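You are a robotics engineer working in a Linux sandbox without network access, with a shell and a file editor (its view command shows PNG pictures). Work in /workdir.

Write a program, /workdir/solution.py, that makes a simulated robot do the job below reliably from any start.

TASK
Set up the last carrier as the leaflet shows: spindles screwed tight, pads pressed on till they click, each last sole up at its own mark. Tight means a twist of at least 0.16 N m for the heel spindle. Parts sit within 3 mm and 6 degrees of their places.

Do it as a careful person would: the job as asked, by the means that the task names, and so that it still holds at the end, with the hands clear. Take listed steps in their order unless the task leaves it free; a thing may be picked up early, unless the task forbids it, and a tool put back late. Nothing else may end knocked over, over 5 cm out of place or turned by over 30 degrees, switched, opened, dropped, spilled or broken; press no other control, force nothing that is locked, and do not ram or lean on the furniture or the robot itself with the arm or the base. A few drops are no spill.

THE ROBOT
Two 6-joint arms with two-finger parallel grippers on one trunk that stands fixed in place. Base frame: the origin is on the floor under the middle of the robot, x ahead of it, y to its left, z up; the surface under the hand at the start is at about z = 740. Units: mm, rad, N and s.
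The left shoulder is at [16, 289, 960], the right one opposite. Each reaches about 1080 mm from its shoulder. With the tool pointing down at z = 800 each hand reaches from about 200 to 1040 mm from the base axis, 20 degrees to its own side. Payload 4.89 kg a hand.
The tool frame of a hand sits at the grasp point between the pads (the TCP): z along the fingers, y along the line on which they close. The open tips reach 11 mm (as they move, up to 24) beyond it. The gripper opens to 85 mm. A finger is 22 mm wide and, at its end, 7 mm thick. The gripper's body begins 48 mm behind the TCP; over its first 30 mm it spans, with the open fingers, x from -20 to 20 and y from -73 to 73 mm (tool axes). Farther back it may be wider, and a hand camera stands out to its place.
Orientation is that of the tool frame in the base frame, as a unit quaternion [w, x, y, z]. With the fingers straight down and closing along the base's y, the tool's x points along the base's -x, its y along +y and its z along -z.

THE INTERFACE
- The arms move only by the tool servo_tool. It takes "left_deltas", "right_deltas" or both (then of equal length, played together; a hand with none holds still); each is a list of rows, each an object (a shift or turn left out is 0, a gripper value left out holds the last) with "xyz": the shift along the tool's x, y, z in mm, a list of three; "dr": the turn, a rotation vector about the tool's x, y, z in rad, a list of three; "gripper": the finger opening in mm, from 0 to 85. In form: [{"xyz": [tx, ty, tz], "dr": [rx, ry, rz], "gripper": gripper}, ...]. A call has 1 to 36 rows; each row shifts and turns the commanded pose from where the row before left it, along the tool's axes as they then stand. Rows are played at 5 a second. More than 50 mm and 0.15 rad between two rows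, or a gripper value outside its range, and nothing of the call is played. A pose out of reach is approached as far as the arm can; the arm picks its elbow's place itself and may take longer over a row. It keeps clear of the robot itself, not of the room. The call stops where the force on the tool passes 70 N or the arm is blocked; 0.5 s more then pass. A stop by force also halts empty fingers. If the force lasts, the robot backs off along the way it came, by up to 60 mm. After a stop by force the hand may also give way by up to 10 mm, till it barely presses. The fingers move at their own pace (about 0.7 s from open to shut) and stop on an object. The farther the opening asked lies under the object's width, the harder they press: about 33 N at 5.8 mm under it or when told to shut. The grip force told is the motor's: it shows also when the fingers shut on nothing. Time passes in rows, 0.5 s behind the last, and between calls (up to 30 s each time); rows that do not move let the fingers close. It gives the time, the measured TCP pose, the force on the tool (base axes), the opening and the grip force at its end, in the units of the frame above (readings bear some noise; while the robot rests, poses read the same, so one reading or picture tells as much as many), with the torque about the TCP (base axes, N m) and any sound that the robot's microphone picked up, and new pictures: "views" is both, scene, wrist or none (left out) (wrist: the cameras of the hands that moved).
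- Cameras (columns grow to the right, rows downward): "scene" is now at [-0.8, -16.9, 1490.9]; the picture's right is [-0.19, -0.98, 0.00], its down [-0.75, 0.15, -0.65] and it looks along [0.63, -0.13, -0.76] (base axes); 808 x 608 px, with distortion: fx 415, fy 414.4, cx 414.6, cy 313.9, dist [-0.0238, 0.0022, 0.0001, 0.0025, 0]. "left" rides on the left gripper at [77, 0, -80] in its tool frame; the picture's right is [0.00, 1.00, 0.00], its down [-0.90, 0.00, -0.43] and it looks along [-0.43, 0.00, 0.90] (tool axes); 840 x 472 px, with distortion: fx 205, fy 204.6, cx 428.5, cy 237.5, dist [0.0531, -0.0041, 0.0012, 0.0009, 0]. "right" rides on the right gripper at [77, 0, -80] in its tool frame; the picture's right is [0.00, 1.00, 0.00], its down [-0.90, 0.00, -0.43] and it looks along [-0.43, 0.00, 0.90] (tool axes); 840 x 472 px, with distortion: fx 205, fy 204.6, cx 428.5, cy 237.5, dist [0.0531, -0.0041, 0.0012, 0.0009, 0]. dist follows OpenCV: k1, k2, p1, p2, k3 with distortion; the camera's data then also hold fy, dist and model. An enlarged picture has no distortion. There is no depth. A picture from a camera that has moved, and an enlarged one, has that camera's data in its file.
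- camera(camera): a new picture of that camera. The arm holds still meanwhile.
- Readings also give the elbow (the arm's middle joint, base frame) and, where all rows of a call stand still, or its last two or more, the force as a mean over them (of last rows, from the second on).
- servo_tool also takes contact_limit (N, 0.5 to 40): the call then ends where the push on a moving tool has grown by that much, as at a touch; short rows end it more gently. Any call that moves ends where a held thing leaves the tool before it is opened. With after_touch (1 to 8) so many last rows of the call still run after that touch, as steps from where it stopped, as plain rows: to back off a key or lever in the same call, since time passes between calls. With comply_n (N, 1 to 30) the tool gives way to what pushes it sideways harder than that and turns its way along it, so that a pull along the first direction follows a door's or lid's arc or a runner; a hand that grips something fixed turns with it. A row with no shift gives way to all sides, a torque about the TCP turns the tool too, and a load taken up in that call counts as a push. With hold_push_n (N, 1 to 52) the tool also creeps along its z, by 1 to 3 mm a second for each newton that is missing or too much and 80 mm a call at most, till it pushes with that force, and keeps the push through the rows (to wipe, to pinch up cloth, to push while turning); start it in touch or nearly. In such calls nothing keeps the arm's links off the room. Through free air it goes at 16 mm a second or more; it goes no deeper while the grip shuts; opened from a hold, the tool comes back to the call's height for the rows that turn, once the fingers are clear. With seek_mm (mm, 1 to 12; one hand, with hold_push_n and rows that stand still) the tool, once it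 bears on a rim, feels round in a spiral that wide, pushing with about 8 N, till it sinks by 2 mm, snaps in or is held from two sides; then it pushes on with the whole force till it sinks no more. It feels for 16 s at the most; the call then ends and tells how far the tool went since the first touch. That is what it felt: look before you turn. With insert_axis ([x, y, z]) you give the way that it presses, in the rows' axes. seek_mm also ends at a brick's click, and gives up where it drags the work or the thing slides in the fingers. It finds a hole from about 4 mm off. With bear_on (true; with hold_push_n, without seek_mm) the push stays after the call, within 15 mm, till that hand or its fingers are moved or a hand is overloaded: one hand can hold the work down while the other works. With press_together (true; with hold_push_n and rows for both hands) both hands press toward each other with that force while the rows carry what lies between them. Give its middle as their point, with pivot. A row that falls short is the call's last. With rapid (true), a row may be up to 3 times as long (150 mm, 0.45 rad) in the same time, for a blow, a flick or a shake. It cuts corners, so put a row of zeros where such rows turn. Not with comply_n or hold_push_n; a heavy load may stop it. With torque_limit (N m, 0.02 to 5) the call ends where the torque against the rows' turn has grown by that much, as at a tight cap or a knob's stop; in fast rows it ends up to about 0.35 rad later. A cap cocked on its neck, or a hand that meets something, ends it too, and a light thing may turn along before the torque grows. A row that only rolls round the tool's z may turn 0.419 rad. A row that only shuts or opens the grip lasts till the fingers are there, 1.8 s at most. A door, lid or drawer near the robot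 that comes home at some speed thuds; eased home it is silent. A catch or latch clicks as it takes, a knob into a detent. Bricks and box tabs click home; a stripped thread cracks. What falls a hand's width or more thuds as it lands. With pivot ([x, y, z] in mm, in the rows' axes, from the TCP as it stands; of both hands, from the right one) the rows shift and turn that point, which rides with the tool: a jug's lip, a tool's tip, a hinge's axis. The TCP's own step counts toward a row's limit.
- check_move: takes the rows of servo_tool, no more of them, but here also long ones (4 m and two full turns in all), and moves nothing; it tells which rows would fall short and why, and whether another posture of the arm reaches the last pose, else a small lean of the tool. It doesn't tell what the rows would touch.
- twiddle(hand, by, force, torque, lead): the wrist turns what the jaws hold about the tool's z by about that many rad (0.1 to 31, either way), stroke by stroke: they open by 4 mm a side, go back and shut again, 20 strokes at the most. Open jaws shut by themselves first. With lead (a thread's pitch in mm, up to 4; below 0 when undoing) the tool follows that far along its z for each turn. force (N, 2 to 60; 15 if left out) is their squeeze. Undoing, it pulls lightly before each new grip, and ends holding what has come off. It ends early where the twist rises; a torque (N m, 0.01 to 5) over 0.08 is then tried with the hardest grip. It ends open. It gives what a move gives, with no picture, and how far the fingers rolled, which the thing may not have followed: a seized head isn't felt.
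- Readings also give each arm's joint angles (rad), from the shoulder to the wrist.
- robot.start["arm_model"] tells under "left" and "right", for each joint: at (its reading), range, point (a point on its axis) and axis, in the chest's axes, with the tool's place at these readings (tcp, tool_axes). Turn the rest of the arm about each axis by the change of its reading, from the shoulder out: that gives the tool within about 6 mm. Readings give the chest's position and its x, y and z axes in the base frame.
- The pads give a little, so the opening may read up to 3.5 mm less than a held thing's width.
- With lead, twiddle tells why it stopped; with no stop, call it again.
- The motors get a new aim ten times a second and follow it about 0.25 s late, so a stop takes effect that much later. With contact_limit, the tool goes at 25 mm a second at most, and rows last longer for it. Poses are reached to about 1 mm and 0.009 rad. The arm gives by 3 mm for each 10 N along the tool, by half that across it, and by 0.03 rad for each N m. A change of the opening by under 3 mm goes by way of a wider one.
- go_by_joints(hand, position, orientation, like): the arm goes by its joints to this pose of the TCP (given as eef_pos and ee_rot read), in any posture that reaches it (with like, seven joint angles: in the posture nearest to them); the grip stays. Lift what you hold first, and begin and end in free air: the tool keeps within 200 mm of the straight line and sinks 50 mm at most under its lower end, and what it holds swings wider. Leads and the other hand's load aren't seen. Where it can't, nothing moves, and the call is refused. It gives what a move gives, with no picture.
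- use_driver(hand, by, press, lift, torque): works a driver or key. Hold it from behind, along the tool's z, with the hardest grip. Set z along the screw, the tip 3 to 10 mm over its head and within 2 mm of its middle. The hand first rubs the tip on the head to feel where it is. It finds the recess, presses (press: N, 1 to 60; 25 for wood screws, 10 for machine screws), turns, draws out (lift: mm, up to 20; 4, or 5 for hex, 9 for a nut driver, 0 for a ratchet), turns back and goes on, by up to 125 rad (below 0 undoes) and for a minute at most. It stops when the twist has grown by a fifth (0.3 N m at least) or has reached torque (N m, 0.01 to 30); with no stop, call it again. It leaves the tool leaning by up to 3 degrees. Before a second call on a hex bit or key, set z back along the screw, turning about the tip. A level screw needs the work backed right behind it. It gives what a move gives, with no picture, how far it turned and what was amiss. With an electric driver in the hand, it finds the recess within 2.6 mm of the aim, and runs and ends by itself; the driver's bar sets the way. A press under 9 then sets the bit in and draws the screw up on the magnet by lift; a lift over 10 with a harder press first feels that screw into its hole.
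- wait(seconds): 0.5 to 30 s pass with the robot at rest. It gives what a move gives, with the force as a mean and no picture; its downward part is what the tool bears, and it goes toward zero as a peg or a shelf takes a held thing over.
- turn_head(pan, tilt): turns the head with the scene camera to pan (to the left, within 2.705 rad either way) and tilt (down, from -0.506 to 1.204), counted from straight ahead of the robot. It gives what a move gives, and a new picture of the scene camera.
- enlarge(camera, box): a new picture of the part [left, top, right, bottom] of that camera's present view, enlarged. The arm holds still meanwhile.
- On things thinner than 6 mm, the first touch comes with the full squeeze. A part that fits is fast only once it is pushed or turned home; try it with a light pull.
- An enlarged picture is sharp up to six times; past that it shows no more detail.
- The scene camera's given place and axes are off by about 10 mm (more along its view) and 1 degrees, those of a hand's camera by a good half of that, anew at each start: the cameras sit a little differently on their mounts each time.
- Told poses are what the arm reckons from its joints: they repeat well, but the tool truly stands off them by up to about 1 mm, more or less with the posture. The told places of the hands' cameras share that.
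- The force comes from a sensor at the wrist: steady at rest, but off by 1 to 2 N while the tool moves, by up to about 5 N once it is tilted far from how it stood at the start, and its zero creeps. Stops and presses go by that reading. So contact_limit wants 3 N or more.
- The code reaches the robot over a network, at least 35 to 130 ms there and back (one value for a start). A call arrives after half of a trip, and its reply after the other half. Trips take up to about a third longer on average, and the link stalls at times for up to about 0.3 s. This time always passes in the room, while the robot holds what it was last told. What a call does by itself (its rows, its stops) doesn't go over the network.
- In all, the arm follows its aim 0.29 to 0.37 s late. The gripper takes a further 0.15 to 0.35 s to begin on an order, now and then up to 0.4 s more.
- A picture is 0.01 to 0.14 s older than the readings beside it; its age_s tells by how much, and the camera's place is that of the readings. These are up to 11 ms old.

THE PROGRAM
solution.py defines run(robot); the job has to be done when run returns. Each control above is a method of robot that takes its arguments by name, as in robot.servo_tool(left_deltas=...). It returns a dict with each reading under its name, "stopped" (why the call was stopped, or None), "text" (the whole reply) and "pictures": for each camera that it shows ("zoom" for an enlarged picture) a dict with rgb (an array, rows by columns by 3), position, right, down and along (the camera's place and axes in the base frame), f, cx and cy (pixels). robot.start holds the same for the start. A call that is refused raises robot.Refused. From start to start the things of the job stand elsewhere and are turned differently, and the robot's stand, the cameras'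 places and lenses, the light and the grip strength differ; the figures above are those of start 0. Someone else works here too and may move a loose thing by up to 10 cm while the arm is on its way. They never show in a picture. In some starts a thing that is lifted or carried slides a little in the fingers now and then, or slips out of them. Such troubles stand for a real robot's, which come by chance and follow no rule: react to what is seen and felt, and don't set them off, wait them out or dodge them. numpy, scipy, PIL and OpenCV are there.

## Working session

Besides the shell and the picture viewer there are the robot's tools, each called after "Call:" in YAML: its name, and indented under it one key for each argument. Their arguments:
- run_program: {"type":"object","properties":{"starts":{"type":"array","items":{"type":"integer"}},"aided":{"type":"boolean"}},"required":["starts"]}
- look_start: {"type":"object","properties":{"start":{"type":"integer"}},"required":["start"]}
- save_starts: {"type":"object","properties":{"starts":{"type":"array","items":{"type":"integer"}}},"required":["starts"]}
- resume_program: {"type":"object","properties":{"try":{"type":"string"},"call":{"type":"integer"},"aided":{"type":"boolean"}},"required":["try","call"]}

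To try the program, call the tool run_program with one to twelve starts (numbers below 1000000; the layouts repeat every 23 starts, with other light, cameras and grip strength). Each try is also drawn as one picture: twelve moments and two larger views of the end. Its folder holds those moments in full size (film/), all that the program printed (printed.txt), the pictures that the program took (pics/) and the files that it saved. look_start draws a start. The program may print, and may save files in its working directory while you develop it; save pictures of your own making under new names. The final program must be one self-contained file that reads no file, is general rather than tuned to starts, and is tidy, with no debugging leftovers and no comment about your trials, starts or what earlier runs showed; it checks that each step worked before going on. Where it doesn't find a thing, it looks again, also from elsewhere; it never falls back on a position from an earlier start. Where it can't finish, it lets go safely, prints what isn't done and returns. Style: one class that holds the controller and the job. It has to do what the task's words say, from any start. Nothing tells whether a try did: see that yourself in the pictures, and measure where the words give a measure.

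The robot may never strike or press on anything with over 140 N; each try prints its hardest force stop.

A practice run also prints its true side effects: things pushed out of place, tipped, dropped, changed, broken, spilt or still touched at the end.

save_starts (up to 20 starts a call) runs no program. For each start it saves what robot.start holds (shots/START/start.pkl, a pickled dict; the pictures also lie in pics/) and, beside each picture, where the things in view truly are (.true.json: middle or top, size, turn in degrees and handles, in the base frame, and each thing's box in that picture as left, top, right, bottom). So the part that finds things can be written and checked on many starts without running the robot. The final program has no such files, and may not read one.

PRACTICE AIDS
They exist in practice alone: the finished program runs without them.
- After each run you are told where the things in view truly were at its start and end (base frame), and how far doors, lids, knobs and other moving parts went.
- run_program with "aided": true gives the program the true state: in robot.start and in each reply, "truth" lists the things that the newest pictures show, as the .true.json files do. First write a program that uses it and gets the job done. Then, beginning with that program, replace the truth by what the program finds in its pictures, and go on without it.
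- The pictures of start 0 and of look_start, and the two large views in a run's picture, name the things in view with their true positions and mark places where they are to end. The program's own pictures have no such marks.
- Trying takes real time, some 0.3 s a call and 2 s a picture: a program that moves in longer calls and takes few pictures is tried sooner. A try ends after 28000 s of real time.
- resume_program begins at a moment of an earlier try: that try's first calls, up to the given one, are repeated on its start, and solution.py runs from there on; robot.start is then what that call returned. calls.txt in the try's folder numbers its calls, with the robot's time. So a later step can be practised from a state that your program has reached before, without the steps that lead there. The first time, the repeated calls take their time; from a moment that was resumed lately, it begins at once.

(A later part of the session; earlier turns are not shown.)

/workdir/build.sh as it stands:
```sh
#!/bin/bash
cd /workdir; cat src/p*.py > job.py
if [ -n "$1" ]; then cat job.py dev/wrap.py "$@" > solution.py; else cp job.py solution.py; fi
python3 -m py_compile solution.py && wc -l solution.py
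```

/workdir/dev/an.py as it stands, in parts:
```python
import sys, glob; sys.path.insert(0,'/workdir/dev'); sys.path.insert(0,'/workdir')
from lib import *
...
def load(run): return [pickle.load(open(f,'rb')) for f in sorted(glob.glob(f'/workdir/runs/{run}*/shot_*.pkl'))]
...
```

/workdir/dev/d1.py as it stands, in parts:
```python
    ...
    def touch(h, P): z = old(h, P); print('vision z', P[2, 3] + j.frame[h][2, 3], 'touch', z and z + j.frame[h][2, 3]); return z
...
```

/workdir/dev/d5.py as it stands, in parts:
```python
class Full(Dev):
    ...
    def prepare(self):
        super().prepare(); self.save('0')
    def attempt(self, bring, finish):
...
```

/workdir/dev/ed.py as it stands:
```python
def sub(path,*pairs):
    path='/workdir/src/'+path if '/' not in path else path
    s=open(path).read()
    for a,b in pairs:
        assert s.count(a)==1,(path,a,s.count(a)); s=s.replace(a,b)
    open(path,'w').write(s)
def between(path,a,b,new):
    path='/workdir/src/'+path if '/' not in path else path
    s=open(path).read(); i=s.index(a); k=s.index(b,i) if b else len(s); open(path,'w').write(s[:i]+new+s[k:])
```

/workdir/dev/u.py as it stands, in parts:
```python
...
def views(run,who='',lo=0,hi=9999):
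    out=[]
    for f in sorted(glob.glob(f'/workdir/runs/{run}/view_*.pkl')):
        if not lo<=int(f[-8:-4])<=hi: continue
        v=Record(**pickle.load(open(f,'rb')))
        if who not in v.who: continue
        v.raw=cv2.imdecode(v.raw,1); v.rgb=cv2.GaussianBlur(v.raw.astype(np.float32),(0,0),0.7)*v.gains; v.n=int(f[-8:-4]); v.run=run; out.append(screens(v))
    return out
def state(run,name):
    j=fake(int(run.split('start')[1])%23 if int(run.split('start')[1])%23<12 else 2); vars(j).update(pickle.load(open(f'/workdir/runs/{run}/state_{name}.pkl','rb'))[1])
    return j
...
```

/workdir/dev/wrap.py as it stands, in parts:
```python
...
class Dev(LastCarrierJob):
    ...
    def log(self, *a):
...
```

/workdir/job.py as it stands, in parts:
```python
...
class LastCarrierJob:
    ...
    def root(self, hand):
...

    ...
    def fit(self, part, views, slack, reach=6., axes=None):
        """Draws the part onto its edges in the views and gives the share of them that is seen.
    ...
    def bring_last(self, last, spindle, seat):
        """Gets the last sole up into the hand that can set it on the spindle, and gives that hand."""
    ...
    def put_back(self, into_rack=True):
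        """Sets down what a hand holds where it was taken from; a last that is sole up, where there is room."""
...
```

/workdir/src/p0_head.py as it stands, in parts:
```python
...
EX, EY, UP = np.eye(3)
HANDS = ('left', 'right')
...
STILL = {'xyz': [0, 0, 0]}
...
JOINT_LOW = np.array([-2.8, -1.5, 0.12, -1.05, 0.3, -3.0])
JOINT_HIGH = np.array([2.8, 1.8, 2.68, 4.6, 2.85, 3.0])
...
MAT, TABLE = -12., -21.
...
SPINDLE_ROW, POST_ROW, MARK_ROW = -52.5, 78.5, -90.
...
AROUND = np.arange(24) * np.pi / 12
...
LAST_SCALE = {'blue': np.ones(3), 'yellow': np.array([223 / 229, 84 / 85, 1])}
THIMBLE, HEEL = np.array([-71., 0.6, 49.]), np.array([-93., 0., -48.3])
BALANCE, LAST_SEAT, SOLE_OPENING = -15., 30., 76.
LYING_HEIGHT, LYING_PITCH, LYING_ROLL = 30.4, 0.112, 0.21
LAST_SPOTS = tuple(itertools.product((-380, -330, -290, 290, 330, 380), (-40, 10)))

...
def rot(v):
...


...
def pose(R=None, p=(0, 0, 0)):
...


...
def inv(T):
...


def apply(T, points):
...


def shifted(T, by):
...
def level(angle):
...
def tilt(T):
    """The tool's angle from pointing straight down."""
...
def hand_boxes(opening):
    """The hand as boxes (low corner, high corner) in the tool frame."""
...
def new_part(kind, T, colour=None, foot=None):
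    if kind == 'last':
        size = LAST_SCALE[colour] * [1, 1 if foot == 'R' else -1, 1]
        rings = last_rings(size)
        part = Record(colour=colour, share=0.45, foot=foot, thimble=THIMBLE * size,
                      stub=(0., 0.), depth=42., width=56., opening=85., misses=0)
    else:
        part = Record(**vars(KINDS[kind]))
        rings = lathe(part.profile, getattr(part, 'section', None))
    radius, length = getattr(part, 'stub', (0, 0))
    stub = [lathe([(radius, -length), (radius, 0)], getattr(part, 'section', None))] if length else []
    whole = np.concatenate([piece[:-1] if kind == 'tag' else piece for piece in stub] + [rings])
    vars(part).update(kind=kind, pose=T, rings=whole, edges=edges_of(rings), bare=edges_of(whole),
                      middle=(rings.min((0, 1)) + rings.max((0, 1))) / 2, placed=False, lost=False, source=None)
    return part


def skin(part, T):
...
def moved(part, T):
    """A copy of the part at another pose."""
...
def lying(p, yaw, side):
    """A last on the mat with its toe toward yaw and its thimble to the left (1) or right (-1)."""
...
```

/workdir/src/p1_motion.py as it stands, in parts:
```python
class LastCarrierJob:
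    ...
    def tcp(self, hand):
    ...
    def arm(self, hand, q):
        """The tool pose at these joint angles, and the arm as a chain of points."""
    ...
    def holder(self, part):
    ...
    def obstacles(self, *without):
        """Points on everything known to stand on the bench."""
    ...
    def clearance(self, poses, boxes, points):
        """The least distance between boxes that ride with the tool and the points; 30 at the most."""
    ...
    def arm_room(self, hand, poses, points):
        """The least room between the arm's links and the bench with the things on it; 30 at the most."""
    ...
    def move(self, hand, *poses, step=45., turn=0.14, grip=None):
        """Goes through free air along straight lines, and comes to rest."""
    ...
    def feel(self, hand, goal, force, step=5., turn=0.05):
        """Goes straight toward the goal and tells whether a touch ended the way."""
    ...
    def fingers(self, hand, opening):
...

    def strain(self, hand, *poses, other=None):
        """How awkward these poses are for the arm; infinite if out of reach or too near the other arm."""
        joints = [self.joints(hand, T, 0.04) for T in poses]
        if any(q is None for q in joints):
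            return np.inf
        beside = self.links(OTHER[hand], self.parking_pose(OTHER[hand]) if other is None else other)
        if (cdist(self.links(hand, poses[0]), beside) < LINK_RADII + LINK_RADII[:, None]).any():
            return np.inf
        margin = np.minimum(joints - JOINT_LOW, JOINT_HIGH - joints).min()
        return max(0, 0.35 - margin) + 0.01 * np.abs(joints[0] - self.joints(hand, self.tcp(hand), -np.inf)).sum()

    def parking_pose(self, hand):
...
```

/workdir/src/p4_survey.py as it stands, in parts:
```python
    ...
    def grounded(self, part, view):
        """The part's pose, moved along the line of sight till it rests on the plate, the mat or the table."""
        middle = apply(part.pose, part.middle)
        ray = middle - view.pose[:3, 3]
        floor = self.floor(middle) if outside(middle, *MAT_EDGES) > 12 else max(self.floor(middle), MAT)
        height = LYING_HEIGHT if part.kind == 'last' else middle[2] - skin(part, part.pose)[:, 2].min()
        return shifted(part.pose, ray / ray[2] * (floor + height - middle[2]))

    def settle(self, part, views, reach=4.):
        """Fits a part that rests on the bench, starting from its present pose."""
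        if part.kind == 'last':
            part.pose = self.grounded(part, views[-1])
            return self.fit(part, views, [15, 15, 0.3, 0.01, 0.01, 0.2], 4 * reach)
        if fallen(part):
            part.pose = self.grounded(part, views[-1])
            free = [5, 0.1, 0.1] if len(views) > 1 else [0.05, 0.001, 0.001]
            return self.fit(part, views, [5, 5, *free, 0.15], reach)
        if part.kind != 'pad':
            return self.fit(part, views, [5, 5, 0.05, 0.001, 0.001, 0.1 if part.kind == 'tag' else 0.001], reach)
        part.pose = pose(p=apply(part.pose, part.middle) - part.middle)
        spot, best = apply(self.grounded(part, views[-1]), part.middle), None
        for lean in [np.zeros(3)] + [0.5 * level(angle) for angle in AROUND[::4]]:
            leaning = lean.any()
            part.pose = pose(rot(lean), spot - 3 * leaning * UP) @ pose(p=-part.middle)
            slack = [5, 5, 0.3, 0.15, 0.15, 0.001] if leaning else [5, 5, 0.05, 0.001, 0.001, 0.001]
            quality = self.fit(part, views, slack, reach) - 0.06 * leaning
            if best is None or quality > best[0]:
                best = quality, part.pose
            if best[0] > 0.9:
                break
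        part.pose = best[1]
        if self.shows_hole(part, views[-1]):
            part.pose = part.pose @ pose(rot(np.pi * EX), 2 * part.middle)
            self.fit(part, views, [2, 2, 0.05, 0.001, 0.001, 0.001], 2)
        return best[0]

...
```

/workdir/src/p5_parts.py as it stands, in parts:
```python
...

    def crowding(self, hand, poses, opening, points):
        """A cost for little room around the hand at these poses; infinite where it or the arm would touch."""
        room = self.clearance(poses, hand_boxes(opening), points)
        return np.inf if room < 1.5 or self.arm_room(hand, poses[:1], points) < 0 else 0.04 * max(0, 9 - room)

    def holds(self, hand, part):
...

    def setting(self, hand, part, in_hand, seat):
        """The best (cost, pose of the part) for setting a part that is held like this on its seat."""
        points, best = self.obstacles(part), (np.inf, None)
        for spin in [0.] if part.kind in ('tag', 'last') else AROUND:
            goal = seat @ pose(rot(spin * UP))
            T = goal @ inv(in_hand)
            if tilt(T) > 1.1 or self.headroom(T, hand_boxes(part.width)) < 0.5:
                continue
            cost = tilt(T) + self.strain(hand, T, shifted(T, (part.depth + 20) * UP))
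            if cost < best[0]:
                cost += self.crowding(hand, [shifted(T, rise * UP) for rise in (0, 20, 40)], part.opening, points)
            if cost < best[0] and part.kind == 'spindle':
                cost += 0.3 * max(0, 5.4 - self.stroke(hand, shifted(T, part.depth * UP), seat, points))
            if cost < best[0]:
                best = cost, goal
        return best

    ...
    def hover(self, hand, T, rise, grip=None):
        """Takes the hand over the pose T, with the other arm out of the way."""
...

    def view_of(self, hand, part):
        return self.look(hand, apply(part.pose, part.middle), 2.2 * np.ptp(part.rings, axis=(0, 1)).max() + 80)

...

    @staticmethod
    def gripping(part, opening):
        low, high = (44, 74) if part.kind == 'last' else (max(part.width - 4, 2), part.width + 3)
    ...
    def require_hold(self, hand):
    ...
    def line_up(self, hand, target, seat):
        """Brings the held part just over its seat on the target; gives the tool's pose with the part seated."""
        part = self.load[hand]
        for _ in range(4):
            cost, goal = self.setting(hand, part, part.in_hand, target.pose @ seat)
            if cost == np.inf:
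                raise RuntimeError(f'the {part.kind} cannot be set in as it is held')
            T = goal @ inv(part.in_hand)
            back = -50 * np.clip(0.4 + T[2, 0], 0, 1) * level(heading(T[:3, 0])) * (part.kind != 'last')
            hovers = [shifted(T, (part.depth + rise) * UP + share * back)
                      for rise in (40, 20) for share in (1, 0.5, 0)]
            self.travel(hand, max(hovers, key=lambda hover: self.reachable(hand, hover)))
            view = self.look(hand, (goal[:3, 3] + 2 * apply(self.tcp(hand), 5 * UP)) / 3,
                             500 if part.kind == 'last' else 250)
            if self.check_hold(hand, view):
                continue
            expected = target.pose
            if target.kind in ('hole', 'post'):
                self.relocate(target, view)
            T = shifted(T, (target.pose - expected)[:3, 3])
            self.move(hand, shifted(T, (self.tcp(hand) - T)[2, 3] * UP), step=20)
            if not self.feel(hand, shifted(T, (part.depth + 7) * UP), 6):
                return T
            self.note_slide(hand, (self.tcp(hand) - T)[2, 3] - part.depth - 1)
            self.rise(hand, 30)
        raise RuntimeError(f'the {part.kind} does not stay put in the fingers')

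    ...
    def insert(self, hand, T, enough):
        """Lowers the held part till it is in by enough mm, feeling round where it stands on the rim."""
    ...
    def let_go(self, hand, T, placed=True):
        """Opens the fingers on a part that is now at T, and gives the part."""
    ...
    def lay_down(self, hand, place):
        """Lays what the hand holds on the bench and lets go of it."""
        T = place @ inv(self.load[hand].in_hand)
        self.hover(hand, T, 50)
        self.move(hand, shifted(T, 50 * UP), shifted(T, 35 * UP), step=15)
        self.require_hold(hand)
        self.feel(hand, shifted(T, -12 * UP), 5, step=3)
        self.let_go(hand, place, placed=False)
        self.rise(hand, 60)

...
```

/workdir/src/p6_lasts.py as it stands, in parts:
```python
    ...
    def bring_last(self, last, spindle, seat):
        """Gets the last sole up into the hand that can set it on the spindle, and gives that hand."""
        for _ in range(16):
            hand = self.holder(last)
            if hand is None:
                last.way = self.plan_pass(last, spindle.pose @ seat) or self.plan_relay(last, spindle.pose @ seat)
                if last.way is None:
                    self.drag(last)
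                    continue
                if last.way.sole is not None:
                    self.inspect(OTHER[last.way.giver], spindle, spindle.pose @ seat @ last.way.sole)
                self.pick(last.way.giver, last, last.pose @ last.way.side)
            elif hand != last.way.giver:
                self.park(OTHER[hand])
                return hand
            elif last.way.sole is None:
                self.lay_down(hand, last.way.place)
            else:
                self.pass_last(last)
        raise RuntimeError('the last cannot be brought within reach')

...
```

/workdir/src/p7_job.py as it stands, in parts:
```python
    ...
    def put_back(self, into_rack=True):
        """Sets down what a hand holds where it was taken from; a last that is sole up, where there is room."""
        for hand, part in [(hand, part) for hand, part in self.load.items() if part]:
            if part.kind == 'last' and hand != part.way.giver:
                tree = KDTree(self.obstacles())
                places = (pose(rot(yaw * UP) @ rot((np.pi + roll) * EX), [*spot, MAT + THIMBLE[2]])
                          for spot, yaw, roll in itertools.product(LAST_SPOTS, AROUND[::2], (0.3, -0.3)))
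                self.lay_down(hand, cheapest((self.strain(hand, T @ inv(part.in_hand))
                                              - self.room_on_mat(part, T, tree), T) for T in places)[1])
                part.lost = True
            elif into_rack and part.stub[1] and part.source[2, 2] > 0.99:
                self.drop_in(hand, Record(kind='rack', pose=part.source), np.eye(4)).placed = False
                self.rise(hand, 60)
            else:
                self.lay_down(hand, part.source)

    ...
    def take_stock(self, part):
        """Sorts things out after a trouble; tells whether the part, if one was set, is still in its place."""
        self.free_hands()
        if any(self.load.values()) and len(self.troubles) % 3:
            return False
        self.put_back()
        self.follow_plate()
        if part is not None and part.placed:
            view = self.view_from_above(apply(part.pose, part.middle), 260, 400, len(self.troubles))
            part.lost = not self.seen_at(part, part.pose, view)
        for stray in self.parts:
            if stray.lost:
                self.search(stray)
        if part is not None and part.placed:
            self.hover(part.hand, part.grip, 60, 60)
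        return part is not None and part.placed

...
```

```bash
cd /workdir; cp -r src /tmp/src_024; python3 - <<'EOF'
import sys; sys.path.insert(0,'/workdir/dev')
from ed import *
sub('p0_head.py',
("""                      stub=(0., 0.), depth=42., width=56., opening=85., misses=0)""",
 """                      stub=(0., 0.), depth=42., width=56., opening=85., misses=0)"""),
("""LAST_SPOTS = tuple(""","""AWKWARD = 'cannot be set in as it is held'
LAST_SPOTS = tuple("""))
sub('p1_motion.py',
('''    def strain(self, hand, *poses, other=None):
        """How awkward these poses are for the arm; infinite if out of reach or too near the other arm."""
        joints = [self.joints(hand, T, 0.04) for T in poses]
''','''    def strain(self, hand, *poses, other=None, margin=0.04):
        """How awkward these poses are for the arm; infinite if out of reach or too near the other arm."""
        joints = [self.joints(hand, T, margin) for T in poses]
'''),
('''        margin = np.minimum(joints - JOINT_LOW, JOINT_HIGH - joints).min()
        return max(0, 0.35 - margin) + 0.01 * np.abs(joints[0] - self.joints(hand, self.tcp(hand), -np.inf)).sum()
''','''        room = np.minimum(joints - JOINT_LOW, JOINT_HIGH - joints).min()
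        stretch = max(0, 0.5 - min(q[2] for q in joints))
        way = np.abs(joints[0] - self.joints(hand, self.tcp(hand), -np.inf)).sum()
        return max(0, 0.35 - room) + 1.5 * stretch + 0.01 * way
'''))
sub('p5_parts.py',
('''    def crowding(self, hand, poses, opening, points):
        """A cost for little room around the hand at these poses; infinite where it or the arm would touch."""
        room = self.clearance(poses, hand_boxes(opening), points)
        return np.inf if room < 1.5 or self.arm_room(hand, poses[:1], points) < 0 else 0.04 * max(0, 9 - room)
''','''    def crowding(self, hand, poses, opening, points, least=1.5):
        """A cost for little room around the hand at these poses; infinite where it or the arm would touch."""
        room = self.clearance(poses, hand_boxes(opening), points)
        if room < least or self.arm_room(hand, poses[:1], points) < least - 1.5:
            return np.inf
        return 0.04 * max(0, 9 - room) + max(0, 1.5 - room)
'''),
('''    def setting(self, hand, part, in_hand, seat):
        """The best (cost, pose of the part) for setting a part that is held like this on its seat."""
        points, best = self.obstacles(part), (np.inf, None)
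''','''    def setting(self, hand, part, in_hand, seat):
        """The best (cost, pose of the part) for setting a part that is held like this on its seat.

        A grip that is only planned has to leave more reach and room to spare than one that is made.
        """
        points, best = self.obstacles(part), (np.inf, None)
        lift, margin, least = (8, 0., -1.5) if self.load[hand] is part else (20, 0.04, 1.5)
        opening = SOLE_OPENING if part.kind == 'last' else part.opening
'''),
('''            cost = tilt(T) + self.strain(hand, T, shifted(T, (part.depth + 20) * UP))
            if cost < best[0]:
                cost += self.crowding(hand, [shifted(T, rise * UP) for rise in (0, 20, 40)], part.opening, points)
''','''            cost = tilt(T) + self.strain(hand, T, shifted(T, (part.depth + lift) * UP), margin=margin)
            if cost < best[0]:
                cost += self.crowding(hand, [shifted(T, rise * UP) for rise in (0, 20, 40)], opening, points, least)
'''),
('''                raise RuntimeError(f'the {part.kind} cannot be set in as it is held')
            T = goal @ inv(part.in_hand)
''','''                raise RuntimeError(f'the {part.kind} {AWKWARD}')
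            T = goal @ inv(part.in_hand)
            if part.kind == 'last':
                self.carry(hand, T)
'''),
('''        T = place @ inv(self.load[hand].in_hand)
        self.hover(hand, T, 50)
        self.move(hand, shifted(T, 50 * UP), shifted(T, 35 * UP), step=15)
        self.require_hold(hand)
        self.feel(hand, shifted(T, -12 * UP), 5, step=3)
        self.let_go(hand, place, placed=False)
''','''        T, large = place @ inv(self.load[hand].in_hand), self.load[hand].kind == 'last'
        if large:
            self.carry(hand, T)
        self.hover(hand, T, 130 if large else 50)
        self.require_hold(hand)
        if not self.feel(hand, shifted(T, 35 * UP), 5):
            self.feel(hand, shifted(T, -12 * UP), 5, step=3)
        if large and (self.tcp(hand) - T)[2, 3] > 15:
            self.fingers(hand, self.opening(hand) - 3)
            self.feel(hand, T, 20, step=3)
        self.let_go(hand, place, placed=False)
'''),
('''    def view_of(self, hand, part):''','''    def carry(self, hand, T):
        """Takes a last over the pose T, so high that it passes over the rest even if it swings in the fingers."""
        if np.linalg.norm((self.tcp(hand) - T)[:2, 3]) > 60:
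            self.hover(hand, self.tcp(hand), CARRY_HEIGHT - self.tcp(hand)[2, 3])
            self.hover(hand, T, CARRY_HEIGHT - T[2, 3])

    def view_of(self, hand, part):'''))
sub('p0_head.py',("BALANCE, LAST_SEAT, SOLE_OPENING = -15., 30., 76.","BALANCE, LAST_SEAT, SOLE_OPENING, CARRY_HEIGHT = -15., 30., 76., 260."))
sub('p4_survey.py',
('''        height = LYING_HEIGHT if part.kind == 'last' else middle[2] - skin(part, part.pose)[:, 2].min()
        return shifted(part.pose, ray / ray[2] * (floor + height - middle[2]))
''','''        return shifted(part.pose, ray / ray[2] * (floor - skin(part, part.pose)[:, 2].min()))
'''),
('''        if part.kind == 'last':
            part.pose = self.grounded(part, views[-1])
            return self.fit(part, views, [15, 15, 0.3, 0.01, 0.01, 0.2], 4 * reach)
''','''        if part.kind == 'last':
            return self.settle_last(part, views, 4 * reach)
'''),
('''        part.pose = pose(p=apply(part.pose, part.middle) - part.middle)
        spot, best = apply(self.grounded(part, views[-1]), part.middle), None
        for lean in [np.zeros(3)] + [0.5 * level(angle) for angle in AROUND[::4]]:
            leaning = lean.any()
''','''        before = np.cross(UP, part.pose[:3, 2]) * np.sign(part.pose[2, 2])
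        leans = [before] * int(np.linalg.norm(before) > 0.2) + [np.zeros(3)]
        part.pose = pose(p=apply(part.pose, part.middle) - part.middle)
        spot, best = apply(self.grounded(part, views[-1]), part.middle), None
        for lean in leans + [0.5 * level(angle) for angle in AROUND[::4]]:
            leaning = lean.any()
'''),
("quality = self.fit(part, views, slack, reach) - 0.06 * leaning","quality = self.fit(part, views, slack, reach) - 0.06 * (leaning and lean is not before)"),
('''    @staticmethod
    def shows_hole(''','''    def settle_last(self, last, views, reach):
        """Fits a last on the bench; one that has been handled may have come to rest at any slant."""
        last.pose = self.grounded(last, views[-1])
        quality = self.fit(last, views, [15, 15, 0.3, 0.01, 0.01, 0.2], reach)
        if last.source is None or quality > 0.85:
            return quality
        twin = moved(last, last.pose)
        for share in (1, 0.6, 0.3):
            better = self.fit(twin, views, [15, 15, 6, 0.2, 0.2, 0.2], share * reach)
        if better > quality + 0.08:
            last.pose, quality = twin.pose, better
        return quality

    @staticmethod
    def shows_hole('''))
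sub('p7_job.py',
('''                places = (pose(rot(yaw * UP) @ rot((np.pi + roll) * EX), [*spot, MAT + THIMBLE[2]])
                          for spot, yaw, roll in itertools.product(LAST_SPOTS, AROUND[::2], (0.3, -0.3)))
''','''                roll = np.pi + (0.35 if part.foot == 'R' else -0.35)
                places = (pose(rot(yaw * UP) @ rot(roll * EX), [*spot, MAT + THIMBLE[2]])
                          for spot, yaw in itertools.product(LAST_SPOTS, AROUND))
'''),
("if any(self.load.values()) and len(self.troubles) % 3:","if any(self.load.values()) and len(self.troubles) % 3 and AWKWARD not in self.troubles[-1]:"))
sub('p6_lasts.py',("        for _ in range(16):\n            hand = self.holder(last)","        for _ in range(14):\n            hand = self.holder(last)"))
EOF
./build.sh; cat dev/dry.py | head -80; python3 - <<'EOF'
import sys; sys.path.insert(0,'/workdir/dev')
from u import *
for c in LAST_SCALE:
  for f,s in (('R',1),('L',-1),('R',-1)):
    l=new_part('last',np.eye(4),c,f); T=lying((0,0),0,s); print(c,f,s,skin(l,T)[:,2].min(), apply(T,l.middle))
EOF
```

```text
2089 solution.py
from u import *
import time, traceback
def dry(j, verbose=False):
    """kinematic stand-in for the robot"""
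    j.path=0
    def servo(hand,rows,**lim):
        T=j.tcp(hand)
        for r in rows:
            T=T@pose(rot(r.get('dr',[0,0,0])),r.get('xyz',[0,0,0])); j.path+=0.2
            if 'gripper' in r:
                g=r['gripper']; tip=apply(T,12*UP)
                for p in j.parts:
                    at=apply(p.pose,p.pinch[0]*UP) if p.kind!='last' else None
                    if any(j.load[h] is p for h in HANDS) and (j.load[hand] is p or p.kind=='last' and np.linalg.norm(j.tcp(OTHER[hand])[:3,3]-tip)<120) or not p.lost and not j.holder(p) and (np.linalg.norm(at-tip)<20 if at is not None else np.linalg.norm(skin(p,p.pose)-tip,axis=1).min()<25 and g>30): g=max(g,p.width)
                j.state[hand+'_opening']=g
        put(j,hand,T); return {'stopped':None,hand+'_moment':[0,0,0]}
    j.servo=servo; j.feasible=lambda *a:True; j.force=lambda h:np.zeros(3)
    j.look=lambda cam,point=None,span=None: Record(pose=j.camera_pose(cam),camera=cam)
    j.fit=lambda *a,**k:0.95; j.has_colour=lambda *a:True; j.shows_hole=lambda *a:False; j.review=lambda v:None
    def engage(hand,T): put(j,hand,shifted(T,9*UP))
    j.engage=engage; j.tighten=lambda *a:True; j.clicked=lambda:True
    def search(p): p.lost=False; p.placed=False; j.view_from_above(p.pose[:3,3]*[1,1,0],330,600)
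    j.search=search
    feel=j.feel
    def fl(hand,goal,*a,**k):
        who=sys._getframe(1).f_code.co_name
        if who=='drop_in': put(j,hand,shifted(goal,12*UP)); return True
        return feel(hand,goal,*a,**k)
    j.feel=fl
    def press(hand,T,force): put(j,hand,shifted(j.tcp(hand),(T-j.tcp(hand))[2,3]*UP))
    j.press=press
    pick=j.pick
    def pk(hand,part,T):
        print(f'{hand[0]}{tilt(T):.1f}',end=''); return pick(hand,part,T)
    j.pick=pk
    lg=j.let_go
    def let_go(hand,T,placed=True):
        print(f'>{hand[0]}{tilt(j.tcp(hand)):.1f}',end=' '); return lg(hand,T,placed)
    j.let_go=let_go
    return j
def go(j,steps=None):
    for name,bring,finish in steps or j.steps():
        try: j.attempt(bring,finish)
        except Exception as e: print('\nFAIL',name,repr(e)); traceback.print_exc(limit=-3); break
        if j.troubles: print('\n TROUBLES',name,j.troubles)
if __name__=='__main__':
  for n in sys.argv[1:]:
    t=time.time(); j=dry(bench(eval(n))); print('stand',n,end=': '); go(j); j.withdraw(); print(f'| rows {j.path:.0f}s cpu {time.time()-t:.0f}s',flush=True)
blue R 1 -12.484899965584663 [ 0.14  0.67 17.19]
blue L -1 -12.484899965584663 [ 0.14 -0.67 17.19]
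blue R -1 -13.391681033422774 [-0.09 -1.11 19.23]
yellow R 1 -12.10078488997247 [ 0.13  0.67 17.2 ]
yellow L -1 -12.10078488997247 [ 0.13 -0.67 17.2 ]
yellow R -1 -12.834342626080993 [-0.09 -1.11 19.22]
```

```bash
cd /workdir; python3 - <<'EOF'
import sys; sys.path.insert(0,'/workdir/dev')
from ed import *
sub('p4_survey.py',
('''        return shifted(part.pose, ray / ray[2] * (floor - skin(part, part.pose)[:, 2].min()))
''','''        height = middle[2] - skin(part, part.pose)[:, 2].min()
        if part.kind == 'last' and abs(part.pose[2, 2] + np.sin(LYING_ROLL)) < 0.06:
            height = LYING_HEIGHT
        return shifted(part.pose, ray / ray[2] * (floor + height - middle[2]))
'''))
EOF
./build.sh; cd dev; (python3 dry.py 3 1 7 > /tmp/dry_a.txt 2>&1 &) ; python3 dry.py 5 0 2 > /tmp/dry_b.txt 2>&1; sleep 20; cat /tmp/dry_a.txt /tmp/dry_b.txt
```

```text
2092 solution.py
stand 3: l0.0>l0.0 l0.0>l0.0 l0.1>l0.1 l0.3>l0.3 l0.7>l0.7 r0.1>r0.1 r0.0>r0.0 r0.0>r0.0 r0.5>r0.5 r0.1>r0.1 r0.0>r0.0 l0.4>l0.4 l0.0>l0.0 r0.4>l0.1 r0.4>l0.1 l0.8>l0.8 r0.4>l0.3 l0.7>l0.7 r0.4>l0.1 | rows 753s cpu 74s
stand 1: l0.0>l0.0 l0.0>l0.0 l0.0>l0.0 l0.1>l0.1 l0.4>l0.4 r0.1>r0.1 r0.0>r0.0 r0.0>r0.0 l0.4>l0.4 r0.1>r0.1 r0.0>r0.0 l0.1>l0.1 l0.0>l0.0 r0.4>l0.1 r0.4>l0.1 l0.5>l0.5 r0.4>l0.1 l0.4>l0.4 r0.4>l0.1 | rows 751s cpu 68s
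stand 7: l0.0>l0.0 l0.0>l0.0 l0.0>l0.0 l0.0>l0.0 l0.0>l0.0 l0.0>l0.0 l0.0>l0.0 l0.1>l0.1 l0.0>l0.0 l0.1>l0.1 l0.1>l0.1 r0.1>r0.1 l0.5>l0.6 l0.4>r0.1 r0.4>l0.1 l0.2>l0.2 r0.4>l0.1 l0.2>l0.2 r0.4>l0.1 | rows 773s cpu 61s
stand 5: l0.0>l0.0 l0.0>l0.0 l0.0>l0.0 l0.1>l0.1 r0.4>r0.4 r0.0>r0.0 r0.0>r0.0 r0.0>r0.0 r0.4>r0.4 r0.0>r0.0 r0.0>r0.0 r0.2>r0.2 r0.0>r0.0 r0.4>l0.1 r0.4>l0.1 l0.5>l0.5 r0.4>l0.3 l0.5>l0.5 r0.4>l0.1 | rows 738s cpu 68s
stand 0: l0.0>l0.0 l0.0>l0.0 l0.0>l0.0 l0.0>l0.0 r0.1>r0.1 r0.0>r0.0 r0.0>r0.0 r0.2>r0.2 r0.1>r0.1 r0.0>r0.0 r0.0>r0.0 r0.0>r0.0 r0.0>r0.0 r0.4>l0.1 r0.4>l0.2 l0.5>l0.5 r0.4>l0.2 l0.8>l0.8 r0.4>l0.1 | rows 717s cpu 62s
stand 2: l0.0>l0.0 l0.0>l0.0 l0.0>l0.0 l0.0>l0.0 l0.1>l0.1 l0.0>l0.0 l0.0>l0.0 l0.0>l0.0 l0.1>l0.1 l0.0>l0.0 l0.0>l0.0 l0.0>l0.0 l0.0>l0.0 r0.4>l0.1 r0.4>l0.1 l0.2>r0.1 l0.4>l0.4 r0.4>l0.1 | rows 726s cpu 61s
```

```bash
cd /workdir; cat > dev/d8.py <<'EOF'


class Drop(Full):
    countdown = None
    def inspect(self, *a): pass
    def servo(self, hand, rows, **limits):
        part = self.load[hand]
        if self.countdown is not None and part is not None and not limits and len(rows) > 3:
            if len(rows) - 2 > self.countdown:
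                rows = rows[:self.countdown + 1]; rows[max(0, len(rows) - 3)] = {**rows[max(0, len(rows) - 3)], 'gripper': 85}; self.countdown = None
                super().servo(hand, rows + [STILL] * 4); self.log('DROPPED', hand, self.tcp(hand)[:3, 3]); print('drop', Dev.count, hand[0], self.tcp(hand)[:3, 3].round(), end='; ')
                raise RuntimeError('the held thing left the tool')
            self.countdown -= len(rows) - 2
        return super().servo(hand, rows, **limits)
    def search(self, part):
        try: super().search(part)
        finally:
            for t in self.truth:
                if f"{'left' if part.foot == 'L' else 'right'}-foot {part.colour}" in t['name']: print('true', apply(inv(self.frame['left']), t['centre']).round(), t['tilt'], 'seen', part.pose[:3, 3].round(), round(np.degrees(np.arccos(part.pose[2, 2]))), Dev.count, end='; ')
    def call(self, control, **kw):
        if Dev.count > 700: raise KeyboardInterrupt
        return super().call(control, **kw)
def run(robot):
    j = Drop(robot); t = time.time(); j.prepare(); rng = np.random.default_rng(int(abs(robot.start['left_eef_pos'][0]) * 10) + int(robot.start['pictures']['left']['rgb'].sum()) % 1000)
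    lasts = sorted((p for p in j.parts if p.kind == 'last'), key=lambda p: min(np.linalg.norm(j.root(h) - p.pose[:3, 3]) for h in HANDS))
    def bring(last):
        spindle = new_part('spindle', pose(p=[last.column, SPINDLE_ROW, 0])); R = np.array([EY, EX, -UP]).T
        seat = pose(R, LAST_SEAT * UP - R @ last.thimble); hand = j.bring_last(last, spindle, seat); j.carry(hand, spindle.pose @ seat @ inv(last.in_hand)); return last
    def finish(last):
        j.countdown = None; j.put_back(); print('put', end=' '); j.search(last)
    try:
        for k in (0, 0, 0, 1):
            j.countdown = int(rng.integers(5, 50))
            try: j.attempt(partial(bring, lasts[k]), finish); print('OK')
            except j.mishaps as e: print('GAVE UP', e); break
    except KeyboardInterrupt: print('budget')
    print('clock', round(j.state['clock']), 'wall', round(time.time() - t))
EOF
./build.sh dev/d5.py dev/d8.py
```

```text
2204 solution.py
```

Call:
run_program:
  starts: [2,4,6,7,9]
  aided: true

```text
start 2: the program ran to its end; ended at 966 s after 567 calls; force stops 0; side effects: none; picture: runs/025_start2/film.png
truly, at the start (base frame, mm): carrier plate middle [690.0, -68.0, 763.0], turned -135.0 degrees; toe post middle [378.0, -123.0, 799.0], turned -135.0 degrees; left-foot yellow last middle [892.0, 127.0, 779.0], turned -53.0 degrees; toe post middle [335.0, -166.0, 799.0], turned -135.0 degrees; right-foot yellow last middle [403.0, -362.0, 779.0], turned -37.0 degrees; toe post middle [293.0, -208.0, 799.0], turned -135.0 degrees; left-foot blue last middle [984.0, 218.0, 779.0], turned -53.0 degrees; toe post middle [250.0, -250.0, 799.0], turned -135.0 degrees; right-foot blue last middle [496.0, -269.0, 779.0], turned -37.0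 degrees; lot tag middle [561.0, 61.0, 774.0], turned -135.0 degrees; heel spindle middle [873.0, 372.0, 800.0], turned -135.0 degrees; toe pad middle [660.0, 206.0, 757.0], turned 66.0 degrees; heel spindle middle [830.0, 329.0, 800.0], turned -135.0 degrees; toe pad middle [681.0, 148.0, 757.0], turned 176.0 degrees; heel spindle middle [788.0, 287.0, 800.0], turned -135.0 degrees; toe pad middle [536.0, 4.0, 757.0], turned 124.0 degrees
truly, at the end (base frame, mm): carrier plate middle [690.0, -68.0, 763.0], turned -135.0 degrees; toe post middle [378.0, -123.0, 799.0], turned -135.0 degrees; left-foot yellow last middle [892.0, 127.0, 779.0], turned -53.0 degrees; toe post middle [335.0, -166.0, 799.0], turned -135.0 degrees; right-foot yellow last middle [415.0, -345.0, 787.0], turned 149.0 degrees; toe post middle [293.0, -208.0, 799.0], turned -135.0 degrees; left-foot blue last middle [984.0, 218.0, 779.0], turned -53.0 degrees; toe post middle [250.0, -250.0, 799.0], turned -135.0 degrees; right-foot blue last middle [497.0, -269.0, 779.0], turned -37.0 degrees; lot tag middle [561.0, 61.0, 774.0], turned -135.0 degrees; heel spindle middle [873.0, 372.0, 800.0], turned -135.0 degrees; toe pad middle [660.0, 206.0, 757.0], turned 66.0 degrees; heel spindle middle [830.0, 329.0, 800.0], turned -135.0 degrees; toe pad middle [681.0, 148.0, 757.0], turned 176.0 degrees; heel spindle middle [788.0, 287.0, 800.0], turned -135.0 degrees; toe pad middle [536.0, 4.0, 757.0], turned 124.0 degrees
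put true [390.  -0.  25.] 163 seen [380.  10.  37.] 160 191; [step 1 call 191: a last was not found again]
true [390.  -0.  25.] 163 seen [380.  10.  37.] 160 285; [step 1 call 285: a last was not found again]
true [390.  -0.  25.] 163 seen [380.  10.  37.] 160 379; [step 1 call 379: a last was not found again]
true [390.  -0.  25.] 163 seen [380.  10.  37.] 160 473; [step 1 call 473: a last was not found again]
true [390.  -0.  25.] 163 seen [380.  10.  37.] 160 567; [step 1 call 567: a last was not found again]
GAVE UP a last was not found again
clock 966 wall 875

start 4: the program ran to its end; ended at 382 s after 226 calls; force stops 0; side effects: none; picture: runs/025_start4/film.png
truly, at the start (base frame, mm): carrier plate middle [765.0, -68.0, 763.0], turned -135.0 degrees; toe post middle [452.0, -124.0, 799.0], turned -135.0 degrees; left-foot yellow last middle [966.0, 127.0, 779.0], turned -53.0 degrees; toe post middle [410.0, -167.0, 799.0], turned -135.0 degrees; right-foot yellow last middle [479.0, -362.0, 779.0], turned -37.0 degrees; toe post middle [368.0, -209.0, 799.0], turned -135.0 degrees; left-foot blue last middle [1057.0, 219.0, 779.0], turned -53.0 degrees; toe post middle [325.0, -252.0, 799.0], turned -135.0 degrees; right-foot blue last middle [571.0, -270.0, 779.0], turned -37.0 degrees; lot tag middle [636.0, 60.0, 774.0], turned -135.0 degrees; heel spindle middle [946.0, 372.0, 800.0], turned -135.0 degrees; toe pad middle [728.0, 201.0, 757.0], turned -70.0 degrees; heel spindle middle [904.0, 330.0, 800.0], turned -135.0 degrees; toe pad middle [683.0, 104.0, 757.0], turned 172.0 degrees; heel spindle middle [861.0, 287.0, 800.0], turned -135.0 degrees; toe pad middle [647.0, 21.0, 757.0], turned -10.0 degrees
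truly, at the end (base frame, mm): carrier plate middle [765.0, -68.0, 763.0], turned -135.0 degrees; toe post middle [445.0, -121.0, 801.0], turned -145.0 degrees; left-foot yellow last middle [966.0, 127.0, 779.0], turned -53.0 degrees; toe post middle [409.0, -162.0, 800.0], turned -136.0 degrees; right-foot yellow last middle [440.0, -218.0, 806.0], turned -137.0 degrees; toe post middle [357.0, -209.0, 801.0], turned -134.0 degrees; left-foot blue last middle [1057.0, 219.0, 779.0], turned -53.0 degrees; toe post middle [325.0, -252.0, 799.0], turned -135.0 degrees; right-foot blue last middle [571.0, -270.0, 779.0], turned -37.0 degrees; lot tag middle [636.0, 60.0, 774.0], turned -135.0 degrees; heel spindle middle [946.0, 372.0, 800.0], turned -135.0 degrees; toe pad middle [728.0, 201.0, 757.0], turned -70.0 degrees; heel spindle middle [904.0, 330.0, 800.0], turned -135.0 degrees; toe pad middle [683.0, 104.0, 757.0], turned 172.0 degrees; heel spindle middle [861.0, 287.0, 800.0], turned -135.0 degrees; toe pad middle [647.0, 21.0, 757.0], turned -10.0 degrees
put true [417.  20.  16.] 102 seen [418.  21.  19.] 102 104; OK
drop 114 r [342. -27. 235.]; [step 2 call 114: the held thing left the tool]
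true [ 334. -125.   43.] 48 seen [330. -39. 215.] 180 203; [step 2 call 203: a last was not found again]
true [ 334. -125.   43.] 48 seen [ 336. -125.   43.] 48 210; [step 2 call 210: the last is out of reach]
[step 2 call 214: the last is out of reach]
[step 2 call 218: the last is out of reach]
[step 2 call 222: the last is out of reach]
[step 2 call 226: the last is out of reach]
GAVE UP the last is out of reach
clock 382 wall 411

start 6: the program ran to its end; ended at 961 s after 578 calls; force stops 0; side effects: none; picture: runs/025_start6/film.png
truly, at the start (base frame, mm): carrier plate middle [761.0, -68.0, 763.0], turned -135.0 degrees; toe post middle [448.0, -123.0, 799.0], turned -135.0 degrees; left-foot yellow last middle [963.0, 127.0, 779.0], turned -53.0 degrees; toe post middle [406.0, -166.0, 799.0], turned -135.0 degrees; right-foot yellow last middle [474.0, -362.0, 779.0], turned -37.0 degrees; toe post middle [363.0, -208.0, 799.0], turned -135.0 degrees; left-foot blue last middle [1054.0, 218.0, 779.0], turned -53.0 degrees; toe post middle [321.0, -250.0, 799.0], turned -135.0 degrees; right-foot blue last middle [566.0, -269.0, 779.0], turned -37.0 degrees; lot tag middle [632.0, 61.0, 774.0], turned -135.0 degrees; heel spindle middle [943.0, 372.0, 800.0], turned -135.0 degrees; toe pad middle [726.0, 193.0, 757.0], turned -138.0 degrees; heel spindle middle [901.0, 329.0, 800.0], turned -135.0 degrees; toe pad middle [694.0, 155.0, 757.0], turned 127.0 degrees; heel spindle middle [858.0, 287.0, 800.0], turned -135.0 degrees; toe pad middle [525.0, -11.0, 757.0], turned 170.0 degrees
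truly, at the end (base frame, mm): carrier plate middle [761.0, -68.0, 763.0], turned -135.0 degrees; toe post middle [448.0, -123.0, 799.0], turned -135.0 degrees; left-foot yellow last middle [963.0, 127.0, 779.0], turned -53.0 degrees; toe post middle [406.0, -166.0, 799.0], turned -135.0 degrees; right-foot yellow last middle [412.0, -349.0, 799.0], turned -57.0 degrees; toe post middle [363.0, -208.0, 799.0], turned -135.0 degrees; left-foot blue last middle [1054.0, 218.0, 779.0], turned -53.0 degrees; toe post middle [321.0, -250.0, 799.0], turned -135.0 degrees; right-foot blue last middle [566.0, -269.0, 779.0], turned -37.0 degrees; lot tag middle [632.0, 61.0, 774.0], turned -135.0 degrees; heel spindle middle [943.0, 372.0, 800.0], turned -135.0 degrees; toe pad middle [726.0, 193.0, 757.0], turned -138.0 degrees; heel spindle middle [901.0, 329.0, 800.0], turned -135.0 degrees; toe pad middle [694.0, 155.0, 757.0], turned 127.0 degrees; heel spindle middle [858.0, 287.0, 800.0], turned -135.0 degrees; toe pad middle [525.0, -11.0, 757.0], turned 170.0 degrees
drop 67 r [390. -30. 156.]; [step 1 call 67: the held thing left the tool]
true [445. -47.  36.] 0 seen [369. -42. 143.] 138 172; [step 1 call 172: a last was not found again]
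true [445. -47.  36.] 0 seen [369. -42. 143.] 138 275; [step 1 call 275: a last was not found again]
true [445. -47.  36.] 0 seen [369. -42. 143.] 138 378; [step 1 call 378: a last was not found again]
true [445. -47.  36.] 0 seen [369. -42. 143.] 138 478; [step 1 call 478: a last was not found again]
true [445. -47.  36.] 0 seen [369. -42. 143.] 138 578; [step 1 call 578: a last was not found again]
GAVE UP a last was not found again
clock 961 wall 875

start 7: the program ran to its end; ended at 441 s after 250 calls; force stops 0; side effects: none; picture: runs/025_start7/film.png
truly, at the start (base frame, mm): carrier plate middle [486.0, 490.0, 763.0], turned -90.0 degrees; toe post middle [304.0, 230.0, 799.0], turned -90.0 degrees; left-foot yellow last middle [491.0, 770.0, 779.0], turned -8.0 degrees; toe post middle [304.0, 170.0, 799.0], turned -90.0 degrees; right-foot yellow last middle [491.0, 80.0, 779.0], turned 8.0 degrees; toe post middle [304.0, 110.0, 799.0], turned -90.0 degrees; left-foot blue last middle [491.0, 900.0, 779.0], turned -8.0 degrees; toe post middle [304.0, 50.0, 799.0], turned -90.0 degrees; right-foot blue last middle [491.0, 210.0, 779.0], turned 8.0 degrees; lot tag middle [304.0, 490.0, 774.0], turned -90.0 degrees; heel spindle middle [304.0, 930.0, 800.0], turned -90.0 degrees; toe pad middle [290.0, 649.0, 757.0], turned -64.0 degrees; heel spindle middle [304.0, 870.0, 800.0], turned -90.0 degrees; toe pad middle [285.0, 597.0, 757.0], turned 175.0 degrees; heel spindle middle [304.0, 810.0, 800.0], turned -90.0 degrees; toe pad middle [289.0, 353.0, 757.0], turned -36.0 degrees
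truly, at the end (base frame, mm): carrier plate middle [486.0, 490.0, 763.0], turned -90.0 degrees; toe post middle [304.0, 230.0, 799.0], turned -90.0 degrees; left-foot yellow last middle [491.0, 770.0, 779.0], turned -8.0 degrees; toe post middle [304.0, 170.0, 799.0], turned -90.0 degrees; right-foot yellow last middle [488.0, 75.0, 779.0], turned 13.0 degrees; toe post middle [304.0, 110.0, 799.0], turned -90.0 degrees; left-foot blue last middle [491.0, 900.0, 779.0], turned -8.0 degrees; toe post middle [304.0, 50.0, 799.0], turned -90.0 degrees; right-foot blue last middle [483.0, 163.0, 779.0], turned -10.0 degrees; lot tag middle [304.0, 490.0, 774.0], turned -90.0 degrees; heel spindle middle [304.0, 930.0, 800.0], turned -90.0 degrees; toe pad middle [290.0, 649.0, 757.0], turned -64.0 degrees; heel spindle middle [304.0, 870.0, 800.0], turned -90.0 degrees; toe pad middle [285.0, 597.0, 757.0], turned 175.0 degrees; heel spindle middle [304.0, 810.0, 800.0], turned -90.0 degrees; toe pad middle [289.0, 353.0, 757.0], turned -36.0 degrees
drop 65 l [298.   9. 127.]; [step 1 call 65: the held thing left the tool]
[step 1 call 73: the last is not seen in the hand]
[step 1 call 84: the last is not seen in the hand]
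put true [322.   1.  16.] 102 seen [321.   1.  20.] 102 141; OK
put true [327.  -1.  16.] 102 seen [327.  -2.  19.] 102 188; OK
put true [328.  -3.  16.] 102 seen [327.  -3.  20.] 102 232; OK
[step 4 call 232: the last is out of reach]
[step 4 call 238: the last is out of reach]
[step 4 call 242: the last is out of reach]
[step 4 call 246: the last is out of reach]
[step 4 call 250: the last is out of reach]
GAVE UP the last is out of reach
clock 441 wall 446

start 9: the program ran to its end; ended at 838 s after 525 calls; force stops 0; side effects: none; picture: runs/025_start9/film.png
truly, at the start (base frame, mm): carrier plate middle [726.0, -104.0, 763.0], turned -135.0 degrees; toe post middle [413.0, -158.0, 799.0], turned -135.0 degrees; left-foot yellow last middle [927.0, 91.0, 779.0], turned -53.0 degrees; toe post middle [370.0, -201.0, 799.0], turned -135.0 degrees; right-foot yellow last middle [439.0, -397.0, 779.0], turned -37.0 degrees; toe post middle [328.0, -243.0, 799.0], turned -135.0 degrees; left-foot blue last middle [1019.0, 183.0, 779.0], turned -53.0 degrees; toe post middle [286.0, -286.0, 799.0], turned -135.0 degrees; right-foot blue last middle [531.0, -305.0, 779.0], turned -37.0 degrees; lot tag middle [597.0, 25.0, 774.0], turned -135.0 degrees; heel spindle middle [908.0, 336.0, 800.0], turned -135.0 degrees; toe pad middle [724.0, 153.0, 757.0], turned -135.0 degrees; heel spindle middle [866.0, 294.0, 800.0], turned -135.0 degrees; toe pad middle [581.0, 70.0, 754.0], turned 107.0 degrees; heel spindle middle [823.0, 252.0, 800.0], turned -135.0 degrees; toe pad middle [561.0, -68.0, 757.0], turned 106.0 degrees
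truly, at the end (base frame, mm): carrier plate middle [726.0, -104.0, 763.0], turned -135.0 degrees; toe post middle [413.0, -158.0, 799.0], turned -135.0 degrees; left-foot yellow last middle [927.0, 91.0, 779.0], turned -53.0 degrees; toe post middle [370.0, -201.0, 799.0], turned -135.0 degrees; right-foot yellow last middle [451.0, -378.0, 787.0], turned 150.0 degrees; toe post middle [328.0, -243.0, 799.0], turned -135.0 degrees; left-foot blue last middle [1019.0, 183.0, 779.0], turned -53.0 degrees; toe post middle [286.0, -286.0, 799.0], turned -135.0 degrees; right-foot blue last middle [533.0, -303.0, 779.0], turned -36.0 degrees; lot tag middle [597.0, 25.0, 774.0], turned -135.0 degrees; heel spindle middle [908.0, 336.0, 800.0], turned -135.0 degrees; toe pad middle [724.0, 153.0, 757.0], turned -135.0 degrees; heel spindle middle [866.0, 294.0, 800.0], turned -135.0 degrees; toe pad middle [581.0, 70.0, 754.0], turned 107.0 degrees; heel spindle middle [823.0, 252.0, 800.0], turned -135.0 degrees; toe pad middle [561.0, -68.0, 757.0], turned 106.0 degrees
put true [389.   0.  25.] 163 seen [380.  10.  37.] 160 206; [step 1 call 206: a last was not found again]
true [389.   0.  25.] 163 seen [380.  10.  37.] 160 312; [step 1 call 312: a last was not found again]
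true [389.   0.  25.] 163 seen [380.  10.  37.] 160 415; [step 1 call 415: a last was not found again]
true [389.   0.  25.] 163 seen [388.  -2.  18.] 69 509; [step 1 call 509: the last is out of reach]
[step 1 call 513: the last is out of reach]
[step 1 call 517: the last is out of reach]
[step 1 call 521: the last is out of reach]
[step 1 call 525: the last is out of reach]
GAVE UP the last is out of reach
clock 838 wall 805
```

```bash
cd /workdir; ./lg 025_start7 58 100 | cut -c1-170
```

```text
58 look left approach/view_of
 fit settle_last last 1.00 [280.33 5.27 19.32] moved [0.09 0.44 -0.29] [0.01 0 0]
59 approach/move l 6 [296.4 24.5 77.1] F [0.6 0.1 0.6] w 85.2 0.0
60 pick/feel l 10 {7} [296.7 24.6 29.8] F [0.6 0.1 0.9] w 85.2 0.1
61 pick/move l 3 [295.8 24.0 29.8] F [0.6 0.2 1.1] w 85.2 0.0
62 take/fingers l 2 [296 24.5 30.5] F [0.3 0.9 2.4] w 59.5 37.9
63 rise/move l 9 [296 23.9 79.1] F [0.3 -0.1 -5.1] w 58.8 38.0
65 travel/move l 7 [298.0 9.1 127.1] F [0.4 -0.1 0.4] w 85.2 0.1
DROPPED left [298.01 9.12 127.11]
TROUBLE Traceback (most recent call last):
66 free_hands/fingers l 2 [298.0 9.1 127.1] F [0.3 0.2 0] w 44.4 0.1
67 take_stock/free_hands l 16 {15} [297.7 9.0 206.4] F [0.2 -0.2 0.6] w 44.4 0.0
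69 travel/move l 13 [325.2 -22.6 234.7] F [0.8 -1.4 0.3] w 44.4 0.1
71 travel/move r 24 [330.1 -78.7 318.5] F [1.2 0.5 -0.8] w 76.3 0.1
72 look left pass_last/measure_last
73 look right pass_last/measure_last
 sight measure_last last 0.08 in tool [14.18 8.59 16.06] moved [-4.94 -5.78 4.94] [0.02 0.12 -0.02]
 sight measure_last last 0.12 in tool [8.7 16.54 3.89] moved [-10.44 2.26 -7.33] [-0.07 0.14 0]
TROUBLE Traceback (most recent call last):
74 free_hands/fingers r 2 [330.1 -78.8 318.5] F [1.7 1.1 -0.9] w 85.2 0.0
75 take_stock/free_hands r 16 {15} [329.8 -90.7 398.0] F [1.1 -0.1 -0.7] w 85.2 0.0
76 free_hands/fingers l 2 [325.6 -22.6 234.7] F [0.4 -1.5 -0.7] w 44.4 0.0
78 travel/move r 24 [1136.5 -11.4 360.9] F [1.6 0.3 -0.4] w 85.2 0.1
80 travel/move l 3 [325.5 -22.6 234.6] F [0.4 -1.1 0] w 44.4 0.1
82 travel/move r 24 [329.8 -78.3 317.7] F [0.9 0.5 -0.2] w 76.3 0.1
83 look left pass_last/measure_last
84 look right pass_last/measure_last
 sight measure_last last 0.05 in tool [19.23 12.12 13.23] moved [0.04 -2.25 2.1] [0.02 0.03 -0.05]
 sight measure_last last 0.12 in tool [7.52 9.9 21.3] moved [-11.3 -4.43 10.09] [-0.03 0.32 -0.13]
TROUBLE Traceback (most recent call last):
85 free_hands/fingers r 2 [329.9 -78.2 317.7] F [1.3 0.8 -0.7] w 85.2 0.1
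86 take_stock/free_hands r 16 {15} [329.9 -88.8 396.5] F [1.7 0.7 -0.6] w 85.2 0.1
87 free_hands/fingers l 2 [325.5 -22.7 234.6] F [-0.1 -1 0.6] w 44.4 0.1
89 travel/move r 24 [1136.3 -13.4 358.5] F [1.3 -0.2 -0.5] w 85.2 0.1
91 travel/move l 14 [295.7 24.4 159.8] F [0.4 0 0.2] w 44.4 0.2
92 lay_down/feel l 20 {5} [295.1 23.6 72.5] F [1.9 0.5 0.8] w 45.1 1.8 TOUCH20 
93 lay_down/fingers l 2 [294.9 23.5 73.9] F [0.2 -0.7 3.6] w 42.4 2.1 stopped in row 2 (left hand): the held thing left the tool; the commanded pose is now the measured o
94 lay_down/feel l 15 {20} [293.2 24.8 72.6] F [-0.9 0.1 2.2] w 43.2 7.4 TOUCH5 
95 let_go/fingers l 2 [294.5 23.1 72.0] F [0.2 -0.1 1.1] w 85.2 0.0
96 rise/move l 4 [294.8 22.7 131.6] F [0.9 -1 0.4] w 85.2 0.0
98 travel/move l 11 [-0.5 32.3 335.4] F [-0.2 -0.5 0.1] w 85.2 0.1
99 look left follow_plate/view_from_above
 fit follow_plate plate 1.00 [0 -0.32 0] moved [0 -0.32 0] [0 0 0]
```

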